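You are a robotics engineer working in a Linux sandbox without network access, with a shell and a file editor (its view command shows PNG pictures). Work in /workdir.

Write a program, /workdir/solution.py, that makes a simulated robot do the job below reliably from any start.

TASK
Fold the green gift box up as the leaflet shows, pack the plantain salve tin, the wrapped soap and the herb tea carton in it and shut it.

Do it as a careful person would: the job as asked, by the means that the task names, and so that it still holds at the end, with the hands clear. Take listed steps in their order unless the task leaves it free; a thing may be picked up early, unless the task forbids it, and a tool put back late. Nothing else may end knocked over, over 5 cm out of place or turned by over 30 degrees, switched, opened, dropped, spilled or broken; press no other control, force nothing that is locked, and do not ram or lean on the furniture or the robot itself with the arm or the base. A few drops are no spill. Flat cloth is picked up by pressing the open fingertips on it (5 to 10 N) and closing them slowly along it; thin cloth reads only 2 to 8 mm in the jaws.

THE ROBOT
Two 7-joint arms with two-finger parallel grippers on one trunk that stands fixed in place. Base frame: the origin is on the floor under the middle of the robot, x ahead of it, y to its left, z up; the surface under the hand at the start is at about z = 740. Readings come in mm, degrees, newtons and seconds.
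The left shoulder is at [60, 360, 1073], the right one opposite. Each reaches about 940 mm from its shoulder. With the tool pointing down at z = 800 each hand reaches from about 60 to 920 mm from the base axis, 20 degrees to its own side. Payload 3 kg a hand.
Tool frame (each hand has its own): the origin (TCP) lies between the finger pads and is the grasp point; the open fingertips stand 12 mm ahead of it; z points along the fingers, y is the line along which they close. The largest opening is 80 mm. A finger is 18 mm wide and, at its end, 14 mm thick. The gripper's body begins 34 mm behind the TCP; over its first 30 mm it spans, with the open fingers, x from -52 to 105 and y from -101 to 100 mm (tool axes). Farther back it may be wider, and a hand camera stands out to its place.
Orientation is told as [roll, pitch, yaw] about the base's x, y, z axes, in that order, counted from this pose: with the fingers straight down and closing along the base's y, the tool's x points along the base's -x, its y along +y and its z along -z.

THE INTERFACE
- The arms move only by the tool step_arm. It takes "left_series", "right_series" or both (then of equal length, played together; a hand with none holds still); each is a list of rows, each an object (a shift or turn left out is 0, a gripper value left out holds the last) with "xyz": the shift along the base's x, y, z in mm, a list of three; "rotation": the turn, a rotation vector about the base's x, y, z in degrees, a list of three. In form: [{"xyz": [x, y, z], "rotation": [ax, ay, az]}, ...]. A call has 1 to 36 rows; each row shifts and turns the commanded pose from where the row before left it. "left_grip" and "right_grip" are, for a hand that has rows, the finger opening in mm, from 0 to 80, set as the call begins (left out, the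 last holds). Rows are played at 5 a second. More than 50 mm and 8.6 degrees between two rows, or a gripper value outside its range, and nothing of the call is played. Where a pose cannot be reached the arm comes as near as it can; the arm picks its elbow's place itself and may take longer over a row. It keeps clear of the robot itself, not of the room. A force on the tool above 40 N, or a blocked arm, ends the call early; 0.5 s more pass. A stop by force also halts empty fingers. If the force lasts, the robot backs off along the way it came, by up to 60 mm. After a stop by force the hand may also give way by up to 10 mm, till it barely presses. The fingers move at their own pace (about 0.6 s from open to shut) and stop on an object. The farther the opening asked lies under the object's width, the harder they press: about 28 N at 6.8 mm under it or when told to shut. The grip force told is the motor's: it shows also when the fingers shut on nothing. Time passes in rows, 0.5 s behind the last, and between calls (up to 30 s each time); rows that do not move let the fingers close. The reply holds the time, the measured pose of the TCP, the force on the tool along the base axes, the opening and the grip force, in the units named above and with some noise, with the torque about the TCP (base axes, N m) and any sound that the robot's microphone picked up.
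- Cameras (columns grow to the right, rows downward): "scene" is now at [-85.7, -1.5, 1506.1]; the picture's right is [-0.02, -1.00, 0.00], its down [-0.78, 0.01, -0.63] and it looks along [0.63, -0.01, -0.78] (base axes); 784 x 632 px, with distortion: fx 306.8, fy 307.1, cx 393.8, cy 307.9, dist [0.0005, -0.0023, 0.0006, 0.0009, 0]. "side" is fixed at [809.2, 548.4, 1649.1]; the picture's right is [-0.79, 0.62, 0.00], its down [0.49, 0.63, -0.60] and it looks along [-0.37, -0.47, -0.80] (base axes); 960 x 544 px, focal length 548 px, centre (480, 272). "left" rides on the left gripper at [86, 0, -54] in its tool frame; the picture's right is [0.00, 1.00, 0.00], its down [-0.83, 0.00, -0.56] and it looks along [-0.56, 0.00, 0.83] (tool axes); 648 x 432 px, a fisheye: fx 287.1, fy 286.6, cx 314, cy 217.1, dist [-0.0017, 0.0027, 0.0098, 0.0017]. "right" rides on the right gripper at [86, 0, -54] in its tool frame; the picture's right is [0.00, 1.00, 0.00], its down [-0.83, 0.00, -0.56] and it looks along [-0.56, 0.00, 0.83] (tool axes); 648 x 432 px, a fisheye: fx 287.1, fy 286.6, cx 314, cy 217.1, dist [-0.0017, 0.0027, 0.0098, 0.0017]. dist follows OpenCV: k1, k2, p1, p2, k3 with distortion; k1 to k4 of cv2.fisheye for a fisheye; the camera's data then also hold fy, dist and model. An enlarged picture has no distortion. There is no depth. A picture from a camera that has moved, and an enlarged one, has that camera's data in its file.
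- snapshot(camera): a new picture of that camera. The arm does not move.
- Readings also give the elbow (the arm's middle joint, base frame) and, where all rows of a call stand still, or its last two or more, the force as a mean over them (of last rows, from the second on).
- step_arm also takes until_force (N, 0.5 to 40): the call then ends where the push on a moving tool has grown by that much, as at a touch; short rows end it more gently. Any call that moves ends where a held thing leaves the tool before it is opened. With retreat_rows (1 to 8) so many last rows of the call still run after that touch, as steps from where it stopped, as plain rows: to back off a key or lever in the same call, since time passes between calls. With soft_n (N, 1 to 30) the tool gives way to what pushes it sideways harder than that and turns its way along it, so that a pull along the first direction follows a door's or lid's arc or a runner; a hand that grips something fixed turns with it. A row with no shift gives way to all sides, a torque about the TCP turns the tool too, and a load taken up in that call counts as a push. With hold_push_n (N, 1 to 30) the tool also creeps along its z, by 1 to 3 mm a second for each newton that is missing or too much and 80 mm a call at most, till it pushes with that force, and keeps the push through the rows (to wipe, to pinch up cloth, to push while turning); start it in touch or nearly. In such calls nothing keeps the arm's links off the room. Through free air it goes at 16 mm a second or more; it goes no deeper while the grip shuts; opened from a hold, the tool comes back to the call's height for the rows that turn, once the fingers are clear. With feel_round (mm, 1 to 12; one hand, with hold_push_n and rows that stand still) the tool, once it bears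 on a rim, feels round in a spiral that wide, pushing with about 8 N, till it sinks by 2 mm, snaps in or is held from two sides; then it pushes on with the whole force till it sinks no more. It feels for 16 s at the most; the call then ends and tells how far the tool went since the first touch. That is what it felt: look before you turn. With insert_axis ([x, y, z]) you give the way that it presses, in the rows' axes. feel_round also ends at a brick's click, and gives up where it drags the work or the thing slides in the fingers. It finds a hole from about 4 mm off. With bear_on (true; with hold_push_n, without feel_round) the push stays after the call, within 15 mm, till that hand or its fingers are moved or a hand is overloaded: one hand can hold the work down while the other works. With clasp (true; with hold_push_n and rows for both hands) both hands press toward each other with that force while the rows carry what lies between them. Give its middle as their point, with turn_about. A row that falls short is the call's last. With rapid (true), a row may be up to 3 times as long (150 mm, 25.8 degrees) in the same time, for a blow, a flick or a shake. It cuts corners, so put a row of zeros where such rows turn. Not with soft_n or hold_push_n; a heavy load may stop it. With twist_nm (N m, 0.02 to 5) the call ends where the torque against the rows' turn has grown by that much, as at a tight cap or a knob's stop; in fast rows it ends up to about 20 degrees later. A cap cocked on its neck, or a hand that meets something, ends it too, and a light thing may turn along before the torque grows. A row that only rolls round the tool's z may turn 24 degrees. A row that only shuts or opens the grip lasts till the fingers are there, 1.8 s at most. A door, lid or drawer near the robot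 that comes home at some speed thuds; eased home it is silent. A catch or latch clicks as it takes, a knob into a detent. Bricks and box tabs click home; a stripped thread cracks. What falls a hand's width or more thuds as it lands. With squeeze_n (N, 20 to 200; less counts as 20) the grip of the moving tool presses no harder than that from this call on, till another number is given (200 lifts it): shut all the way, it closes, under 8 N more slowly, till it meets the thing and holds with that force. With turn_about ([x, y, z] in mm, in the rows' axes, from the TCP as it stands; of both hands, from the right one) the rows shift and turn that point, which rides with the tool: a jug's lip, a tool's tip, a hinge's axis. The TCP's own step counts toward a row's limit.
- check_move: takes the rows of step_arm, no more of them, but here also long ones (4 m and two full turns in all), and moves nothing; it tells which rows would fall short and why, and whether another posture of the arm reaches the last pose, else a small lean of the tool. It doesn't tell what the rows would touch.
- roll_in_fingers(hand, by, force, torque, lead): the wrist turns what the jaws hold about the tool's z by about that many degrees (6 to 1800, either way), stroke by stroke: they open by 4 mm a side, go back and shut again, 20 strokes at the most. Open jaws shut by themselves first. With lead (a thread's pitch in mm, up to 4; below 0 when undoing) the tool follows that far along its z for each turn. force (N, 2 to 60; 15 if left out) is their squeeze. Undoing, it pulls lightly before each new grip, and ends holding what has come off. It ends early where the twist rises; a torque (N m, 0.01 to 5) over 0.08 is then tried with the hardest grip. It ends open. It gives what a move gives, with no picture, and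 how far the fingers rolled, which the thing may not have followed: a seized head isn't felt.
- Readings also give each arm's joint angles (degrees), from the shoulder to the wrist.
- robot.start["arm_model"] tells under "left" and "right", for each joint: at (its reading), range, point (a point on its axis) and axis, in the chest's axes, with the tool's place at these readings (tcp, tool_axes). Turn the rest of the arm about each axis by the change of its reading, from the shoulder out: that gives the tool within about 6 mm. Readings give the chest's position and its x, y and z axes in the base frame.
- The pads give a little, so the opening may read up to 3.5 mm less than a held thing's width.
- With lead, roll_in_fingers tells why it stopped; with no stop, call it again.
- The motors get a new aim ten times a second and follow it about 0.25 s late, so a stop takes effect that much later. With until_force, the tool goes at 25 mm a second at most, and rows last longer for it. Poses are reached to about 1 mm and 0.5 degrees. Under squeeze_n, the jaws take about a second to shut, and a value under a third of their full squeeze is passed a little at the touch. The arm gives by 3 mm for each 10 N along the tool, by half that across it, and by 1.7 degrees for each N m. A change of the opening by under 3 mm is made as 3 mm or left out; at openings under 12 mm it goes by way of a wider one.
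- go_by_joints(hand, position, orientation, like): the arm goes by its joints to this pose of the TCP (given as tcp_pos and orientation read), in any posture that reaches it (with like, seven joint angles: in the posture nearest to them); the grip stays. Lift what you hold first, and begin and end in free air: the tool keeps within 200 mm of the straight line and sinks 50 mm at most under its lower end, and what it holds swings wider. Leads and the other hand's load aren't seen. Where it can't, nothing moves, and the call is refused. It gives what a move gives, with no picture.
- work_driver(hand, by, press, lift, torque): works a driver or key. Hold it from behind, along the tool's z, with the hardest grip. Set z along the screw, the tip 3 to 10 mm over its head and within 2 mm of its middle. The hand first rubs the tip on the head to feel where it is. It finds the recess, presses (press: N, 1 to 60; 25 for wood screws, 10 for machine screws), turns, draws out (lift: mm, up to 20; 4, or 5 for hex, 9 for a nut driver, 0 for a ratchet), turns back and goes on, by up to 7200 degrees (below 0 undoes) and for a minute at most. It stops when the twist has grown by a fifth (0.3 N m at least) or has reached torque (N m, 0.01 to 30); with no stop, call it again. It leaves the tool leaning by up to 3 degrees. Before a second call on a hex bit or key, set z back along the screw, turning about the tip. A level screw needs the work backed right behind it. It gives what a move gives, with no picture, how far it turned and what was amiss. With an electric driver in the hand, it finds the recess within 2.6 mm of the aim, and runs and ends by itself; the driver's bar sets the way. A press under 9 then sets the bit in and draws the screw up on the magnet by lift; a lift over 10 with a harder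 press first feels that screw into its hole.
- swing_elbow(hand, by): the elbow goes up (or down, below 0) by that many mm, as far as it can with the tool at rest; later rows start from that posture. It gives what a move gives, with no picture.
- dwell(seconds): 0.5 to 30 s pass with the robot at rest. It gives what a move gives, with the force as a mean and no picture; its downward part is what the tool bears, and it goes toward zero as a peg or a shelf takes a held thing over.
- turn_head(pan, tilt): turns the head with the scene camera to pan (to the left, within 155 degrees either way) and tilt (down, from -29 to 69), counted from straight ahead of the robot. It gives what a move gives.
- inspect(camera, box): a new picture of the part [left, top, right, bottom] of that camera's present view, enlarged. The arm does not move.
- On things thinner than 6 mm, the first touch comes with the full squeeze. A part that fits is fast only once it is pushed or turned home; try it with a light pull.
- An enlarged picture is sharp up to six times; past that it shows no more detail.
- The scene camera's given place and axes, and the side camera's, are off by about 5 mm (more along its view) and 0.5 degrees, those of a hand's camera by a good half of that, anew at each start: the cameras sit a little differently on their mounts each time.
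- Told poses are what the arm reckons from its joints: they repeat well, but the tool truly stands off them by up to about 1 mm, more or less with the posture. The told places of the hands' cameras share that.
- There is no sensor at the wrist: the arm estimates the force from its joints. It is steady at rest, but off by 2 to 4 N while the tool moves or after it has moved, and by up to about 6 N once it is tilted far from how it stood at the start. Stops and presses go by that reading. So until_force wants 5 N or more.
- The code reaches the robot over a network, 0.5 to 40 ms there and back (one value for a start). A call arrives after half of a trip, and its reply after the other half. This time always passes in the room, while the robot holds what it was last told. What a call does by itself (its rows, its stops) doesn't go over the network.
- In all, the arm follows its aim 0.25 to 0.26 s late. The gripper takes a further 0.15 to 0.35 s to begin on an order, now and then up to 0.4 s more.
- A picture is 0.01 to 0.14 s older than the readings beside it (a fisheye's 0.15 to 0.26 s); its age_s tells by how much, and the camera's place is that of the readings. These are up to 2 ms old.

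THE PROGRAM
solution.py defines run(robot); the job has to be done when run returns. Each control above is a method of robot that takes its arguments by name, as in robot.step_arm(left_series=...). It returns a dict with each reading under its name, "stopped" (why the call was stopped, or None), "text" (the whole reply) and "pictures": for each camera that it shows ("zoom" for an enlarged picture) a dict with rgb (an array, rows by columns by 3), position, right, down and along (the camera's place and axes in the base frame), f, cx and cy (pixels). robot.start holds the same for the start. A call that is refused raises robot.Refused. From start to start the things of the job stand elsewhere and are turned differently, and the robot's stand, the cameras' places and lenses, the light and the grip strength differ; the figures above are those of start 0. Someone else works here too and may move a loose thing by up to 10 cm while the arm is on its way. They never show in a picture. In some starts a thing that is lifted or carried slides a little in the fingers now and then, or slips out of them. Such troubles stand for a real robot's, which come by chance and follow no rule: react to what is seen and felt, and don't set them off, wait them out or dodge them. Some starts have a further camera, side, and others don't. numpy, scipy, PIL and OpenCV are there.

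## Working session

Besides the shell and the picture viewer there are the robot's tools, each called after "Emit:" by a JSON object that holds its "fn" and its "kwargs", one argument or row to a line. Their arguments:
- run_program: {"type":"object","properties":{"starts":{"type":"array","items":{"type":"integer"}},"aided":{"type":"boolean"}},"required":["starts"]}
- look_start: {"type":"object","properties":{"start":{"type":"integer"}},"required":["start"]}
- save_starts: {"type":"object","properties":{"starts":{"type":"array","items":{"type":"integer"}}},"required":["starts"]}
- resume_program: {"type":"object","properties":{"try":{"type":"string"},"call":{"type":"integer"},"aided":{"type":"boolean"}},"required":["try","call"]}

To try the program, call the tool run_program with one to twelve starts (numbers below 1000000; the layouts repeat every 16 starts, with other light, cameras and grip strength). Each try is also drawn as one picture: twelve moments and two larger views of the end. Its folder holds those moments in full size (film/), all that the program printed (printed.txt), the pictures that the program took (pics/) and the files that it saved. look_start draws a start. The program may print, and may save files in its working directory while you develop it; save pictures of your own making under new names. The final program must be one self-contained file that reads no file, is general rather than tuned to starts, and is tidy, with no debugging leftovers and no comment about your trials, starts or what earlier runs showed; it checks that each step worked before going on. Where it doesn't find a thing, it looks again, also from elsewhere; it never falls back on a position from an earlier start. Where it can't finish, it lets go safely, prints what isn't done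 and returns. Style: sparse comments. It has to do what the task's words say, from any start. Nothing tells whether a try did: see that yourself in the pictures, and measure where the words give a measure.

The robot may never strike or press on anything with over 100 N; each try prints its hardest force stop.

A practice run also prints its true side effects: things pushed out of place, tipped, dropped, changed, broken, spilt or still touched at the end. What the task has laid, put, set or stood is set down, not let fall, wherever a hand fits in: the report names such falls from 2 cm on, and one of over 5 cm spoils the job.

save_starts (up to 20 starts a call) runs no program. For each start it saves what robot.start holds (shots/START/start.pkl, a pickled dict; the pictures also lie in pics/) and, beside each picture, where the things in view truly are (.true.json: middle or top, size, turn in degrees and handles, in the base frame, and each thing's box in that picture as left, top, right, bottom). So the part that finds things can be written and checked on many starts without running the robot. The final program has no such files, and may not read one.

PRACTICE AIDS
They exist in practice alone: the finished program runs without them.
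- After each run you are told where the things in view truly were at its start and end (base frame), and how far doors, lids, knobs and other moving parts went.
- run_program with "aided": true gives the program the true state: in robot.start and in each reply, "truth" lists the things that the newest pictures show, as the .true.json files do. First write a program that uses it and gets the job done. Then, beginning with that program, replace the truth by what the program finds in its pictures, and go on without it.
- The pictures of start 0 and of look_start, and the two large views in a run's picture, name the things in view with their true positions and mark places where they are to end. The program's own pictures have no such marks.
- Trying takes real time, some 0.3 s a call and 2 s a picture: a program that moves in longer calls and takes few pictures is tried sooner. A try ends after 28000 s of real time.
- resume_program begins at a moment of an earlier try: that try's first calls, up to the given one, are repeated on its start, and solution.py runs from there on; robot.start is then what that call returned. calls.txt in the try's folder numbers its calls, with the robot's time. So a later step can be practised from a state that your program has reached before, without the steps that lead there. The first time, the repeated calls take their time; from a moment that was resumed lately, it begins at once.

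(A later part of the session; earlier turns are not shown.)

```bash
cd /workdir && cat src/a_model.py src/b_arms.py
```

```text
"""Folds a roll-end gift box from its flat blank, packs three things in it and shuts it.

Box axes: X along the front wall, Y toward the lid, Z up, origin on the table under the middle of the floor.
Lengths are in mm, angles in degrees.
"""
from functools import cached_property

import cv2
import numpy as np
from scipy.optimize import least_squares
from scipy.spatial.transform import Rotation

TABLE_Z = 740.0
CARD = 3.0
AXES = {'x': (1, 0, 0), 'y': (0, 1, 0), 'z': (0, 0, 1)}
HAND = {-1: 'left', 1: 'right'}


def vec(*v):
    return np.hstack(v).astype(float)


def unit(v):
    return v / np.linalg.norm(v, axis=-1, keepdims=True)


def sin(a):
    return np.sin(np.radians(a))


def cos(a):
    return np.cos(np.radians(a))


def wrap(a, period=360):
    return (a + period / 2) % period - period / 2


def rot(axis, a):
    x, y, z = AXES[axis] if isinstance(axis, str) else axis
    k = np.array([[0, -z, y], [z, 0, -x], [-y, x, 0]], float)
    return np.eye(3) + sin(a) * k + (1 - cos(a)) * k @ k


def mirrored(half):
    return half + [(-x, y) for x, y in half[::-1]]


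def make_panels():
    """name: (parent, point on the crease, axis of the fold, outline in the flat blank)"""
    notch = [(10.5 * cos(a), -108.6 + 10.5 * sin(a)) for a in (75, 45, 20, 0)]
    corner = [(55.5 + 22 * cos(a), 239 + 22 * sin(a)) for a in (0, 22.5, 45, 67.5, 90)]
    ear = [(90, 55.5), (133.5, 55.5), (138, 59.6), (138, 90.9), (113.2, 105.5), (90, 107)]
    inner = [(157.1, 49.4), (211, 46.4), (211, 37), (214, 35), (214, 19), (211, 17)]
    wing = [(82, 112), (92, 114), (102, 119), (112, 128), (122, 141), (130, 154.5), (130, 187), (82, 204)]
    panels = {
        'floor': (None, (0, 0), (0, 0), mirrored([(90, -52.4), (93.2, -52.4), (93.2, 52.4), (90, 52.4)])),
        'front': ('floor', (0, -52.4), (-1, 0), mirrored(notch + [(90, -108.6), (90, -52.4)])),
        'back': ('floor', (0, 52.4), (1, 0), mirrored([(90, 52.4), (90, 109.5), (82, 109.5)])),
        'lid': ('back', (0, 109.5), (1, 0), mirrored([(82, 109.5), (82, 211)])),
        'tuck': ('lid', (0, 211), (1, 0), mirrored([(77.5, 211)] + corner)),
    }
    for s in HAND:
        def side(points, t=1):
            return [(s * x, t * y) for x, y in points]
        panels['front ear', s] = ('front', (90 * s, 0), (0, -s), side(ear, -1))
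        panels['back ear', s] = ('back', (90 * s, 0), (0, -s), side(ear))
        panels['wing', s] = ('lid', (82 * s, 0), (0, -s), side(wing))
        panels['outer', s] = ('floor', (93.2 * s, 0), (0, -s),
                              side([(93.2, -53.5), (150.2, -53.5), (150.2, 53.5), (93.2, 53.5)]))
        panels['top', s] = (('outer', s), (150.2 * s, 0), (0, -s),
                            side([(150.2, -49.7), (157.1, -49.4), (157.1, 49.4), (150.2, 49.7)]))
        panels['inner', s] = (('top', s), (157.1 * s, 0), (0, -s), side(inner) + side(inner[::-1], -1))
    return panels


PANELS = make_panels()
MIDDLE = vec(0, 40, 0)  # of the flat blank


class Box:
    """Where the box stands and how far each crease is folded."""

    def __init__(self, x, y, yaw, folds=None):
        self.x, self.y, self.yaw = x, y, yaw
        self.folds = dict(folds or dict.fromkeys(PANELS, 0.0))

    def but(self, folds):
        return Box(self.x, self.y, self.yaw, {**self.folds, **folds})

    def values(self, names):
        return vec(self.x, self.y, self.yaw, *(self.folds[name] for name in names))

    def with_values(self, values, names):
        return Box(*values[:3], {**self.folds, **dict(zip(names, values[3:]))})

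    @property
    def axes(self):
        return rot('z', self.yaw)

    def world(self, p):
        return np.asarray(p, float) @ self.axes.T + (self.x, self.y, TABLE_Z)

    def local(self, p):
        return (np.asarray(p, float) - (self.x, self.y, TABLE_Z)) @ self.axes

    @cached_property
    def frames(self):
        """For each panel, the turn and shift from the flat blank to box axes."""
        out = {None: (np.eye(3), np.zeros(3))}
        for name, (parent, point, axis, _) in PANELS.items():
            turn, shift = out[parent]
            fold, hinge = rot((*axis, 0), self.folds[name]), vec(*point, CARD / 2)
            out[name] = turn @ fold, shift + turn @ (hinge - fold @ hinge)
        return out

    def on(self, name, x, y, z=0.0):
        """A point of the flat blank, carried along by its panel, in box axes; z = 0 is the outer face."""
        turn, shift = self.frames[name]
        return turn @ vec(x, y, z) + shift


    def normal(self, name):
        """Points from a panel's outer face to its inner one."""
        return self.frames[name][0][:, 2]

    def placed(self):
        """The turns and shifts of all panels from the flat blank to the base frame."""
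        turns, shifts = zip(*(self.frames[name] for name in PANELS))
        return self.axes @ np.array(turns), self.world(shifts)

    def carry(self, panels, flat):
        turns, shifts = self.placed()
        return np.einsum('nij,nj->ni', turns[panels], flat) + shifts[panels]

    def faces(self, eye):
        """For each panel, the z of the face that is turned to the eye."""
        turns, shifts = self.placed()
        return CARD * (((eye - shifts) * turns[:, :, 2]).sum(axis=1) > 0)

TIP = 12.0  # from the TCP to the fingertips
DOWN = np.diag([-1.0, 1.0, -1.0])


class Trouble(Exception):
    """A step did not work out."""


def stance(spin=0, right=0, front=0):
    """A hand's axes in box axes. Unspun it closes along X with its camera in front; it leans right and to the front."""
    return rot('x', front) @ rot('y', right) @ rot('z', 90 + spin) @ DOWN


def from_side(s, lean):
    """Reaching in from side s, closing along Y, camera on top."""
    return stance(-90 * s, lean * s)


def camera_out(s, lean=0):
    """Upright on side s, closing along Y, camera away from the box."""
    return stance(90 * s, lean * s)


class Arms:
    """Moves the fingertips through poses, each a point and a matrix of tool axes in the base frame."""

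    def __init__(self, robot):
        self.robot, self.reply = robot, robot.start
        self.aim = {s: self.pose(s) for s in HAND}
        self.bearing, self.clicks = {}, 0

    def pose(self, s):
        axes = Rotation.from_euler('xyz', self.reply[HAND[s] + '_orientation'], degrees=True).as_matrix() @ DOWN
        return vec(self.reply[HAND[s] + '_tcp_pos']) + TIP * axes[:, 2], axes

    def force(self, s):
        return vec(self.reply[HAND[s] + '_ft_force'])

    def opening(self, s):
        return self.reply[HAND[s] + '_grip_width']

    def grips(self, s):
        return self.opening(s) > 1.5 and self.reply[HAND[s] + '_finger_force'] > 8

    def take(self, reply):
        self.reply = reply
        self.clicks += sum(line.count('click') for line in reply['text'].splitlines() if 'heard' in line)

    def wait(self, seconds):
        self.take(self.robot.dwell(seconds=seconds))

    @staticmethod
    def split(s, axes):
        """Lean (a rotation vector) and spin, the spin within the range of that hand's wrist."""
        lean = Rotation.align_vectors([axes[:, 2]], [(0, 0, -1)])[0]
        flat = lean.as_matrix().T @ axes @ DOWN
        return vec(*lean.as_rotvec(degrees=True), wrap(np.degrees(np.arctan2(flat[1, 0], flat[0, 0])) - 50 * s) + 50 * s)

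    @staticmethod
    def uncramped(s, point, axes):
        """Moves an upright pose in free air ahead if it is nearer to the shoulder than the elbow can bend."""
        if point[2] < TABLE_Z + 125 or axes[2, 2] > -cos(20):
            return point, axes
        return vec(max(point[0], np.interp(-s * point[1], (100, 250), (330, 420))), point[1:]), axes

    def between(self, s, a, b, n):
        u, v = self.split(s, a[1]), self.split(s, b[1])
        for t in np.arange(1, n + 1) / n:
            w = u + t * (v - u)
            yield a[0] + t * (b[0] - a[0]), Rotation.from_rotvec(w[:3], degrees=True).as_matrix() @ rot('z', w[3]) @ DOWN

    def plan(self, ways, step):
        """Cuts the ways into rows, equally many for both hands."""
        tracks = {s: [self.aim[s]] for s in ways}
        for i in range(max(map(len, ways.values()))):
            legs = {s: (tracks[s][-1], self.uncramped(s, *way[min(i, len(way) - 1)])) for s, way in ways.items()}
            n = max(max(np.linalg.norm(b[0] - a[0]) / step, np.linalg.norm(self.split(s, b[1]) - self.split(s, a[1])) / 6.5)
                    for s, (a, b) in legs.items())
            for s, (a, b) in legs.items():
                tracks[s] += self.between(s, a, b, max(1, int(np.ceil(n - 1e-6))))
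        return tracks

    def play(self, tracks, grip, options):
        """Plays one call's worth of rows. Returns why it stopped, if it did."""
        call = {HAND[s] + '_grip': float(width) for s, width in grip.items()}
        for s, track in tracks.items():
            call[HAND[s] + '_series'] = [{'xyz': (q - p - TIP * (b - a)[:, 2]).tolist(),
                                          'rotation': Rotation.from_matrix(b @ a.T).as_rotvec(degrees=True).tolist()}
                                         for (p, a), (q, b) in zip(track, track[1:])]
        self.take(self.robot.step_arm(**call, **options))
        stopped, text = self.reply['stopped'], self.reply['text']
        short = [s for s in tracks if HAND[s] + ' hand out of reach' in text]
        for s, track in tracks.items():
            self.aim[s] = self.pose(s) if stopped or s in short else track[-1]
        if any(np.linalg.norm(self.aim[s][0] - tracks[s][-1][0]) > 10 for s in short):
            return stopped or 'out of reach'
        return stopped

    def move(self, ways, step=40, grip=None, carrying=False, **options):
        """ways: for each hand a list of poses, passed in step with the other's. Returns why it stopped, if it did.

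        Fingers that bear on the card can chatter and trip the force stop; it then goes on more slowly.
        """
        tracks, grip, jolts = self.plan(ways, step), grip or {}, 0
        self.bearing = {s: force for s, force in self.bearing.items() if s not in ways}
        while min(map(len, tracks.values())) > 1:
            part = {s: track[:37] for s, track in tracks.items()}
            stopped = self.play(part, grip, options)
            if not stopped:
                tracks = {s: track[36:] for s, track in tracks.items()}
                continue
            if 'passed its limit' in stopped and jolts < 3:
                jolts, step = jolts + 1, min(step, 8)
            elif carrying or 'left the tool' not in stopped:
                return stopped
            self.bear_again()
            reached = np.argmin(sum(np.linalg.norm([p - self.aim[s][0] for p, _ in part[s][:-1]], axis=1) for s in ways))
            tracks = self.plan({s: track[reached + 1:] for s, track in tracks.items()}, step)
        return None

    def bear_again(self):
        """A stop makes a holding hand give way."""
        for s, force in list(self.bearing.items()):
            aim = self.aim[s]
            self.wait(0.5)
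            self.bear(s, force)
            self.aim[s] = aim

    def go(self, ways, step=40, grip=None, **options):
        stopped = self.move(ways, step, grip, **options)
        if stopped:
            raise Trouble(f'a move was cut short: {stopped}')

    def swing(self, s, pose, like):
        """Goes by the joints, into the posture nearest to like (given for the right arm)."""
        point, axes = pose
        self.reply = self.robot.go_by_joints(
            hand=HAND[s], position=(point - TIP * axes[:, 2]).tolist(), like=(vec(like) * (s, 1, s, 1, s, 1, s)).tolist(),
            orientation=Rotation.from_matrix(axes @ DOWN).as_euler('xyz', degrees=True).tolist())
        self.aim[s] = self.pose(s) if self.reply['stopped'] else pose

    def set_grip(self, s, width, rows=5, **options):
        self.go({s: [self.aim[s]] * rows}, grip={s: width}, **options)

    def shifted(self, s, *shift):
        return self.aim[s][0] + vec(*shift), self.aim[s][1]

    def bear(self, s, force):
        """Leaves the hand pressing down with this force."""
        for _ in range(8):
            missing = force - self.force(s)[2]
            if missing > 2.5:
                self.go({s: [self.shifted(s, 0, 0, -missing / 3)]}, 2.5)
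        self.bearing[s] = force

    def lift_off(self, s, height):
        sunk = self.pose(s)[0][2] - self.aim[s][0][2]
        self.go({s: [self.shifted(s, 0, 0, dz) for dz in (*np.linspace(1, sunk + 3, 5), sunk + height, sunk + height)]})
        if np.linalg.norm(self.pose(s)[0] - self.aim[s][0]) > 3:
            self.aim[s] = self.pose(s)
```

```bash
cd /workdir && cat src/e_fold.py src/g_job.py
```

```text
class Folding(Bench):
    """The strokes that fold the box."""

    def slide_blank(self):
        """Two pairs of fingertips turn the blank, or draw it on until its front wall juts out over the table's edge."""
        turn = wrap(self.edge.yaw - self.box.yaw)
        half = np.clip(0.65 * turn, -35, 35)  # the fingertips slip
        start, goal = self.edge.local(self.box.world(MIDDLE)), vec(self.middle, JUT, 0) + MIDDLE

        def through(*stops):
            return {s: [(self.edge.world(centre + rot('z', a) @ (105 * s, 0, z)), self.edge.axes @ rot('z', a) @ camera_out(s, -4))
                        for centre, a, z in stops] for s in HAND}
        self.arms.go(through((start, -half, 70), (start, -half, 12)), grip=dict.fromkeys(HAND, 0))
        self.arms.go(through((start, -half, 0)), 4)
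        self.arms.go(through((goal, -half, 0), *((goal, a, 0) for a in sweep(-half, half))), 10)
        self.note('slid', 1)
        self.arms.go(through((goal, half, 10), (goal, half, 60)))

    def fold_front(self):
        axes, first = stance(180, 0, 52), max(-25, self.box.folds['front'] - 30)

        def under(a):
            return self.at(self.box.but({'front': a}).on('front', 28, -99.4) + axes @ (-7.5, 0, 1.5), axes)
        ready, height = self.at((28, -115, 170), axes), under(first)[0][2] - TABLE_Z
        self.arms.swing(1, ready, LEANING_IN)
        self.arms.go({-1: [self.at((-180, 40, 160), stance(-180, 0, -25))], 1: [self.at((28, -124, 30), axes)]}, grip={-1: 80, 1: 0})
        self.press(-1, 15, 3, stance(-180, 0, -25), 80, 26)
        self.arms.go({1: [self.at((28, -124, height + 8), axes), under(first)]}, 20)
        self.arms.go({1: [under(a) for a in sweep(first, 142)]}, 6)
        self.arms.wait(8)
        self.note('front held', 1, (0, -50, 20))
        self.arms.go({1: [under(a) for a in sweep(142, 70, 10)]}, 10)
        self.arms.go({1: [self.offset(1, 0, -30, 10)]})
        self.arms.lift_off(-1, 100)
        self.arms.go({-1: [self.offset(-1, -200, 0, 60)]})
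        self.rest(-1)
        self.arms.go({1: [ready]})
        self.arms.swing(1, (vec(480, -400, 980), DOWN), UPRIGHT)
        self.note('front', 1, (0, -50, 20))

    def way_in(self, s):
        """Low and along the front, clear of the lid."""
        return self.at((125 * s, -118, 74), camera_out(s, -10))

    @property
    def sag(self):
        """How far a hand on the front wall leans out with it; upright, it would push a loose back wall over."""
        return np.clip(89 - self.box.folds['front'], 0, 4.5)

    def grip_front(self, s, x=50, lean=0):
        axes = rot('x', self.sag) @ camera_out(s, lean)
        spot = self.box.on('front', s * x, -52.4 - 32, CARD / 2)
        over = vec(spot[0], spot[1] - 29, 66)
        self.arms.go({s: [self.way_in(s), *(self.at(over + p, axes) for p in ((0, -35, 4), 0, (0, 0, -25)))]}, 30, grip={s: 80})
        self.arms.go({s: [self.at(spot + (0, -10, 0), axes), self.at(spot, axes)]})
        self.arms.set_grip(s, 0, 6)
        if not 1.5 < self.arms.opening(s) < 5:
            raise Trouble('the front wall is not in the fingers')
        return axes

    def straighten(self):
        """Draws the box by its front wall back to the middle of the workplace if it has strayed."""
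        x, y, _ = self.edge.local(self.box.world((0, 0, 0)))
        depth = max(82, 445 - self.edge.x)
        if abs(x - self.middle) < 20 and -20 < y - depth < 13 and abs(wrap(self.box.yaw - self.edge.yaw)) < 6:
            return
        s = 1 if self.box.folds['outer', -1] > 20 else -1
        self.stand_by(s, camera_out(s))
        axes, held = self.grip_front(s, 10), self.here(s)
        self.box = Box(*self.edge.world((self.middle, depth, 0))[:2], self.edge.yaw, self.box.folds)
        self.arms.go({s: [self.at(held, axes)]}, 5, carrying=True)
        self.free_front(s)
        self.rest()
        self.look()

    def hold_front(self, s, x, lean=0):
        axes = self.grip_front(s, x, lean)
        self.arms.go({s: [self.at((s * x, -52.4 - 32 * sin(self.sag), 28.3), axes)]}, 3)

    def free_front(self, s):
        self.arms.set_grip(s, 80)
        up = 66 - self.here(s)[2]
        self.arms.go({s: [self.offset(s, 0, -29, 8), self.offset(s, 0, -29, up), self.offset(s, 0, -64, up + 4), self.way_in(s)]})
        self.stand_by(s, camera_out(s))

    def get_under_lid(self, axes):
        """The left hand lifts the blank by its front wall and lays the lid on the right fingers."""
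        self.arms.go({1: [self.at((200, 150, 90), axes)]}, grip={1: 0})
        self.grip_front(-1, 30)
        held, hinge = self.here(-1), vec(0, -52.4, 0)

        def tipped(a, z):
            return self.at(hinge + rot('x', a) @ (held - hinge) + (0, 4, z), rot('x', a) @ camera_out(-1))
        self.arms.go({-1: [tipped(18, 6), tipped(36, 10), tipped(36, 120)]}, 20, carrying=True)
        self.arms.go({1: [self.at((160, 150, 62), axes), self.at((91, 145, 62), axes)]}, 25, carrying=True)
        self.arms.go({-1: [tipped(36, 30), tipped(18, 10), tipped(0, 1)]}, 20, carrying=True)
        self.arms.set_grip(-1, 50)
        self.arms.go({-1: [self.offset(-1, 0, 0, 70)]})

    def fold_back(self):
        axes, first = rot('z', 14) @ from_side(1, 84), max(33, self.box.folds['back'] - 15)

        def behind(a, out=0):
            state = self.box.but({'back': a, 'lid': 6})
            return self.at(touching(state.on('lid', 90 + out, 162), state.normal('lid'), axes), axes)

        def on_wall(a):
            state, upright = self.box.but({'back': a}), stance(-180, 0, -10)
            return self.at(touching(state.on('back', -30, 94), state.normal('back'), upright) - (0, 4, 0), upright)
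        self.stand_by(-1, camera_out(-1))
        if self.box.folds['back'] < 40:
            self.get_under_lid(axes)
            self.press(-1, -30, -3, stance(front=4), 80)
            self.arms.go({1: [behind(a) for a in sweep(42, 82)]}, 12)
            self.arms.wait(4)
            self.arms.go({1: [behind(a) for a in sweep(82, first, 10)]}, 25)
            self.arms.lift_off(-1, 90)
        else:
            self.arms.go({1: [behind(first, 120), behind(first)]}, grip={1: 0})
        self.press(-1, -188, 0, camera_out(-1, 8), 68, 26)
        self.arms.go({1: [behind(a) for a in sweep(first, 150)]}, 12)
        self.arms.wait(4)
        self.arms.lift_off(-1, 100)
        self.arms.go({-1: [self.at((-40, 45, 115), stance(-180, 0, -10)), on_wall(128)]}, grip={-1: 50})
        self.arms.go({-1: [on_wall(a) for a in sweep(128, 158)]}, 4)
        self.arms.wait(8)
        self.note('back held', -1, (30, -20, 30), 110)
        self.arms.go({-1: [on_wall(a) for a in sweep(158, 128, 10)] + [self.at((-60, 60, 120), stance(-180, 0, -10)),
                                                                       self.at((-270, 60, 150), stance(-160))]})
        self.arms.go({1: [behind(a) for a in sweep(150, 72, 10)] + [behind(72, 80)]}, 20)

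    def fold_ears(self, s):
        axes, low = from_side(s, 47), 11

        def round_crease(t, a, aside, r=38):
            lean = np.interp(a, (30, 65), (62, 47)) if t > 0 else 47
            return self.at((s * (94.5 + r * cos(a) + 1.5 * sin(a)), t * (55.5 - r * sin(a) + aside), low + lean - 47), from_side(s, lean))
        a0, a1 = (min(40, self.box.folds[ear, s] - 16) for ear in ('back ear', 'front ear'))
        holder, way_in = stance(front=4), [(-150 * s, -50, 105), (-34 * s, -38, 72), (-34 * s, -32, 26)]
        self.stand_by(s, axes, holder)
        self.press(-s, -34 * s, -4, holder, 50, 20, way_in)
        self.arms.go({s: [self.at((200 * s, 60, 70), from_side(s, 62))]}, grip={s: 40})
        self.arms.go({s: [round_crease(1, a0, -20, 64), round_crease(1, a0, -20, 42)]}, 20)
        self.arms.go({s: [round_crease(1, a, -20, np.interp(a, (-40, 0), (42, 38))) for a in sweep(a0, 78, 10)]}, 7)
        self.note('back ear', s, (80 * s, 0, 50), 100)
        self.arms.go({s: [self.at((160 * s, 0, low + 3), axes)]}, 20)
        self.arms.go({s: [self.at((160 * s, -60, low + 3), axes), round_crease(-1, a1, 14.5, 64), round_crease(-1, a1, 14.5)]}, 20, grip={s: 0})
        self.arms.go({s: [round_crease(-1, a, 14.5) for a in sweep(a1, 76, 10)]}, 7)
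        self.arms.go({s: [self.at((155 * s, -30, low + 3), axes)]}, 20)
        self.arms.go({s: [self.at((150 * s, 0, low + 3), axes)] * 3}, grip={s: 52})
        self.arms.go({s: [self.at((95 * s, 0, low + 3), axes), self.at((76 * s, 0, low), axes)]}, 6)
        self.arms.wait(8)
        self.note('ears in', s, (80 * s, 0, 30), 80)
        self.arms.go({s: [self.at((160 * s, 0, low + 3), axes), self.at((190 * s, 0, 90), axes)]}, 25)
        self.arms.lift_off(-s, 12)
        self.arms.go({-s: [self.at(p, holder) for p in way_in[::-1]]})
        self.stand_by(-s, holder)

    def raise_side(self, s):
        axes, inner = rot('z', -12 * s) @ from_side(s, 72), ('inner', s)

        def under(a):
            state = self.box.but({('outer', s): a, ('top', s): 6, inner: 4})
            return touching(state.on(inner, 190 * s, -36), state.normal(inner), axes)
        height = under(25)[2]
        self.stand_by(-s, camera_out(-s))
        self.arms.go({s: [self.at((260 * s, -36, 110), axes), self.at((250 * s, -36, height), axes)]}, grip={s: 0})
        self.grip_front(-s, 45)
        held, hinge = self.here(-s), vec(0, -52.4, 0)

        def tipped(a, z):
            return self.at(hinge + rot('x', a) @ vec(held[0], 0, held[2]) + (0, -1, z), rot('x', a) @ camera_out(-s))
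        self.arms.go({-s: [tipped(12, 2), tipped(12, height + 45)]}, 20, carrying=True)
        self.arms.go({s: [self.at((194 * s, -36, height), axes)]}, 20, carrying=True)
        self.arms.go({-s: [tipped(12, height + 10)]}, 15, carrying=True)
        self.arms.go({-s: [tipped(12, -2)], s: [self.at(under(25), axes)]}, 10, carrying=True)
        self.note('down', s, (90 * s, 0, 50), 100)
        self.arms.go({s: [self.at(under(a), axes) for a in sweep(25, 91)]}, 10)
        self.arms.go({-s: [tipped(self.sag, -1)]})
        self.arms.wait(6)
        self.note('up', s, (90 * s, 0, 50), 100)
        self.arms.go({s: [self.at(under(a), axes) for a in sweep(91, 32, 10)]}, 20)
        self.arms.go({s: [self.offset(s, 70 * s, 0, 0)]})
        self.free_front(-s)

    def roll_side(self, s):
        gap, line, inner = 50, -9, ('inner', s)

        def pushing(up, over):
            top = min(90, over * 0.75)
            state = self.box.but({('outer', s): up, ('top', s): top, inner: over - top})
            x, _, z = state.on(inner, 190 * s, 0) if over else state.on(inner, 211 * s, 0) - (0, 0, np.interp(up, (45, 88), (11, 14)))
            return self.at((x + s * (gap / 2 + np.interp(over, (70, 100), (14.5, 0))), line, z), stance())
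        way = [pushing(a, 0) for a in sweep(self.box.folds['outer', s] - 10, 88)] + [pushing(91, a) for a in sweep(6, 125, 6)]
        self.stand_by(-s, camera_out(-s), stance())
        self.arms.go({s: [(way[0][0] + (0, 0, 70), way[0][1]), way[0]]}, grip={s: gap})
        self.hold_front(-s, 60, 12)
        self.note('holding', -s, (70 * s, 0, 50), 100)
        self.box = self.box.but({('top', s): 90, inner: 90})
        self.arms.go({s: way}, 7)
        self.note('over', s, (70 * s, 0, 50), 90)
        for width, z in ((38, 34), (32, 24), (26, 17), (21, 17)):
            self.arms.move({s: [self.at(((96.5 - width / 2) * s, line, z), stance())]}, 4)
            self.arms.move({s: [self.arms.aim[s]] * 3}, grip={s: width})
            self.note(f'width {width}', s, (70 * s, 0, 30), 80)
        self.arms.set_grip(-s, 30)
        self.latch(s)
        self.arms.set_grip(s, 80)
        self.arms.go({s: [self.at(p, stance()) for p in ((92 * s, -25, 72), (250 * s, -40, 150))]})
        self.free_front(-s)

    def latch(self, s):
        """A pinch brings the inner wall's tabs over their slots, and the palm presses them home."""
        above, width = self.at((89.5 * s, -9, 20), stance()), 10
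        for _ in range(6):
            self.arms.go({s: [above]}, 4)
            self.arms.set_grip(s, 0, 7)
            thickness = self.arms.opening(s)
            for _ in range(5):  # a tight pinch would take up the push, a slack one lets the tabs spring back
                self.arms.set_grip(s, width, 8)
                self.note(f'loose {width:.1f} {thickness} {self.arms.reply[HAND[s] + "_finger_force"]}', s)
                if not self.arms.grips(s) and self.arms.opening(s) < thickness + 0.8:
                    break
                width += 0.3 if self.arms.grips(s) else -0.3
                self.arms.set_grip(s, 14)
            for _ in range(2):
                self.arms.bear(s, 32)
                self.arms.wait(3)
            self.rod('pressed', s, 'scene')
            self.arms.go({s: [above]}, 3, grip={s: 20})
            if self.arms.clicks >= 2:
                break

    def hold_side(self, s, y=-10, gap=56):
        """Holds the box down by the top of a side wall, with the hand out of the lid's way."""
        self.arms.go({s: [self.at((x * s, y, 76), from_side(s, 80)) for x in (170, 115)]}, grip={s: gap})
        self.arms.go({s: [self.at((87.5 * s, y, z), from_side(s, 80)) for z in (74, 67)]}, 4)
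        self.arms.bear(s, 22)

    def free_side(self, s):
        self.arms.lift_off(s, 8)
        self.arms.go({s: [self.offset(s, 100 * s, 0, 10)]})

    def pushing(self, folds, name, axes, contacts):
        """contacts: corners of a fingertip, each with the spot that it meets as it rolls over the panel."""
        state = self.box.but(folds)
        normal = state.normal(name)
        corner, spot = max(contacts, key=lambda contact: contact[0] @ normal)
        return self.at(state.on(name, *spot) - corner, axes)

    def fold_wing(self, s, most=152):
        axes, wing = from_side(s, 80), ('wing', s)
        contacts = [(vec(-s, -39.5, 0), (124 * s, 163.5)), (vec(-s, -25, 0), (109.5 * s, 163.5))]

        def folded(a):
            return self.pushing({wing: a, 'lid': self.box.folds['lid'] + np.interp(a, (70, 150), (1, -8))}, wing, axes, contacts)
        first = folded(min(self.box.folds[wing], 90) - 25)
        self.stand_by(s, axes, from_side(-s, 80))
        self.hold_side(-s)
        self.arms.go({s: [(first[0] + self.box.axes @ (70 * s, 0, 0), first[1]), first]}, grip={s: 50})
        self.arms.go({s: [folded(a) for a in sweep(min(self.box.folds[wing], 90) - 25, 90, 8)]}, 8)
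        self.note('wing 90', s, (60 * s, 30, 110), 100)
        self.arms.go({s: [folded(a) for a in sweep(90, most, 8)]}, 8)
        self.arms.wait(8)
        self.note('wing held', s, (60 * s, 30, 110), 100)
        self.arms.go({s: [folded(a) for a in sweep(most, 70, 15)]}, 15)
        self.arms.go({s: [self.offset(s, 80 * s, 0, 0)]})
        self.free_side(-s)

    def start_tuck(self):
        axes = from_side(1, 80)

        def folded(a):
            return self.pushing({'tuck': a, 'lid': np.interp(a, (0, 40), (0, 8))}, 'tuck', axes, [(vec(0, -39.5, -7), (52, 251))])
        self.stand_by(1, axes, camera_out(-1))
        self.hold_front(-1, 50, 27)  # its body backs the lid
        first = folded(-35)
        self.arms.go({1: [(first[0] + self.box.axes @ (100, 0, 0), first[1]), first]}, grip={1: 50})
        self.arms.go({1: [folded(a) for a in sweep(-35, 90, 8)]}, 8)
        self.arms.wait(7)
        self.note('tuck 90', 1, (0, 30, 140), 120)
        self.arms.go({1: [folded(a) for a in sweep(90, 25, 12)]}, 15)
        self.arms.go({1: [self.offset(1, 120, 0, 10)]})
        self.free_front(-1)

    def shut_lid(self):
        """One finger on the tuck flap and one on the lid carry both down until the flap is behind the front wall."""
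        gap, lid, tuck = 40, self.box.folds['lid'], 45

        def on_tuck(a):
            contacts = [(vec(0, -gap / 2 - 14.5, 0), (0, 256)), (vec(0, -gap / 2, 0), (0, 241.5))]
            return self.pushing({'lid': lid + np.interp(a, (tuck, tuck + 15), (0, 7)), 'tuck': a}, 'tuck', camera_out(1), contacts)

        def astride(a):
            lean = np.interp(a, (15, 60), (0, 20))
            state, half = self.box.but({'lid': a, 'tuck': 112}), rot('x', lean) @ (0, gap / 2, 0)
            normals = [state.normal(name) for name in ('lid', 'tuck')]
            depths = [n @ (state.on(name, 0, 211) - t * half) for n, name, t in zip(normals, ('lid', 'tuck'), (1, -1))]
            return self.at(np.linalg.solve(normals + [vec(1, 0, 0)], depths + [0]), rot('x', lean) @ camera_out(1))

        def on_lid(a, lean, y):
            return self.pushing({'lid': a}, 'lid', rot('x', lean) @ camera_out(1), [(rot('x', lean) @ (0, gap / 2, 0), (0, y))])
        first = on_tuck(tuck)
        self.stand_by(1, camera_out(1), from_side(-1, 80))
        self.hold_side(-1, 0, 78)
        self.arms.go({1: [self.at((200, -20, 240), camera_out(1)), (first[0] + (0, 0, 40), first[1])]}, grip={1: gap})
        self.arms.go({1: [(first[0] + (0, 0, 8), first[1])]})
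        self.arms.go({1: [on_tuck(a) for a in sweep(tuck, 98)]}, 6)
        self.arms.go({1: [astride(a) for a in sweep(lid + 10, 68)]}, 4)
        self.note('lid 68', 1, (0, 0, 90), 130)
        self.arms.go({1: [on_lid(72, 6, 173), on_lid(77, 0, 176), on_lid(88, 0, 180), on_lid(94, 0, 180)]}, 4)
        self.note('pressed', 1, (0, 0, 60), 130)
        self.arms.wait(8)
        self.arms.go({1: [self.offset(1, 0, 0, 70)]}, 15)
        self.free_side(-1)


class Job(Folding, Packing):
    """Takes the steps in the leaflet's order, checks each and repeats it if need be."""

    def attempt(self, step, *args):
        try:
            step(*args)
        except (Trouble, self.robot.Refused) as trouble:
            print(f'{step.__name__}: {trouble}')
            self.let_go()
            return False
        self.rest()
        return True

    def stroke(self, wanted, step, *args):
        """Makes a stroke that should leave creases at the wanted angles, and looks at what it did."""
        self.loose += [name for name in wanted if name not in self.loose]
        if self.box.folds['back'] > 75:
            self.attempt(self.straighten) or self.look()
        self.attempt(step, *args)
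        self.look(wanted, {name: (a + self.box.folds[name]) / 2 for name, a in wanted.items()})

    def crease(self, wanted, slack, step, *args):
        for _ in range(4):
            self.stroke(wanted, step, *args)
            if all(self.box.folds[name] > a - slack for name, a in wanted.items()):
                return
        raise Trouble(f'{step.__name__} does not leave the card folded')

    def blank_in_place(self):
        x, y, _ = self.edge.local(self.box.world((0, 0, 0)))
        return abs(x - self.middle) < 15 and abs(y - JUT) < 4 and abs(wrap(self.box.yaw - self.edge.yaw)) < 2.5

    def lay_out(self):
        for _ in range(16):
            self.look()
            names, spots = self.in_the_way()
            if names:
                self.attempt(self.set_aside, names[0], spots)
            elif self.blank_in_place():
                return
            else:
                self.attempt(self.slide_blank)
        raise Trouble('the blank does not get to the edge of the table')

    def front_wall(self):
        if self.box.folds['front'] < 35:
            self.lay_out()
        self.fold_front()

    def fold(self):
        if not any(self.attempt(self.survey) for _ in range(3)):
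            raise Trouble('the workplace cannot be made out')
        self.loose = [('front ear', s) for s in HAND]
        self.crease({'front': 86}, 6, self.front_wall)
        self.loose += ['lid', *(('back ear', s) for s in HAND)]
        self.crease({'back': 89}, 6, self.fold_back)
        for s in (1, -1):
            self.crease({('front ear', s): 81, ('back ear', s): 81}, 12, self.fold_ears, s)
        for s in (1, -1):
            self.side(s)
        self.settle('front', 'back')

    def side(self, s):
        outer, inner = ('outer', s), ('inner', s)
        self.crease({outer: 49}, 12, self.raise_side, s)
        self.arms.clicks = 0
        for _ in range(3):
            if self.box.folds[inner] == 0:
                self.stroke({outer: 90}, self.roll_side, s)
        if self.arms.clicks < 2 or self.box.folds[outer] < 84:
            raise Trouble(f'the tabs of the {HAND[s]} wall do not click home')
        self.settle(outer, ('front ear', s), ('back ear', s))

    def settle(self, *names):
        self.box = self.box.but(dict.fromkeys(names, 90))
        self.loose = [name for name in self.loose if name not in names]

    def fill(self):
        for name in GOODS:
            for _ in range(5):
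                self.attempt(self.stow, name)
                self.look()
                if self.packed(name):
                    break
            if not self.in_box(name):
                raise Trouble(f'the {name} does not get into the box')

    def shut(self):
        self.crease({('wing', 1): 90}, 6, self.fold_wing, 1)
        self.crease({'tuck': 50}, 14, self.start_tuck)
        self.crease({('wing', -1): 90}, 6, self.fold_wing, -1)
        for _ in range(3):
            self.attempt(self.shut_lid)
            self.look_at_lid()
            if self.box.folds['lid'] > 86:
                return
            if self.box.folds['lid'] > 25:
                break
        raise Trouble('the lid does not stay shut')
```

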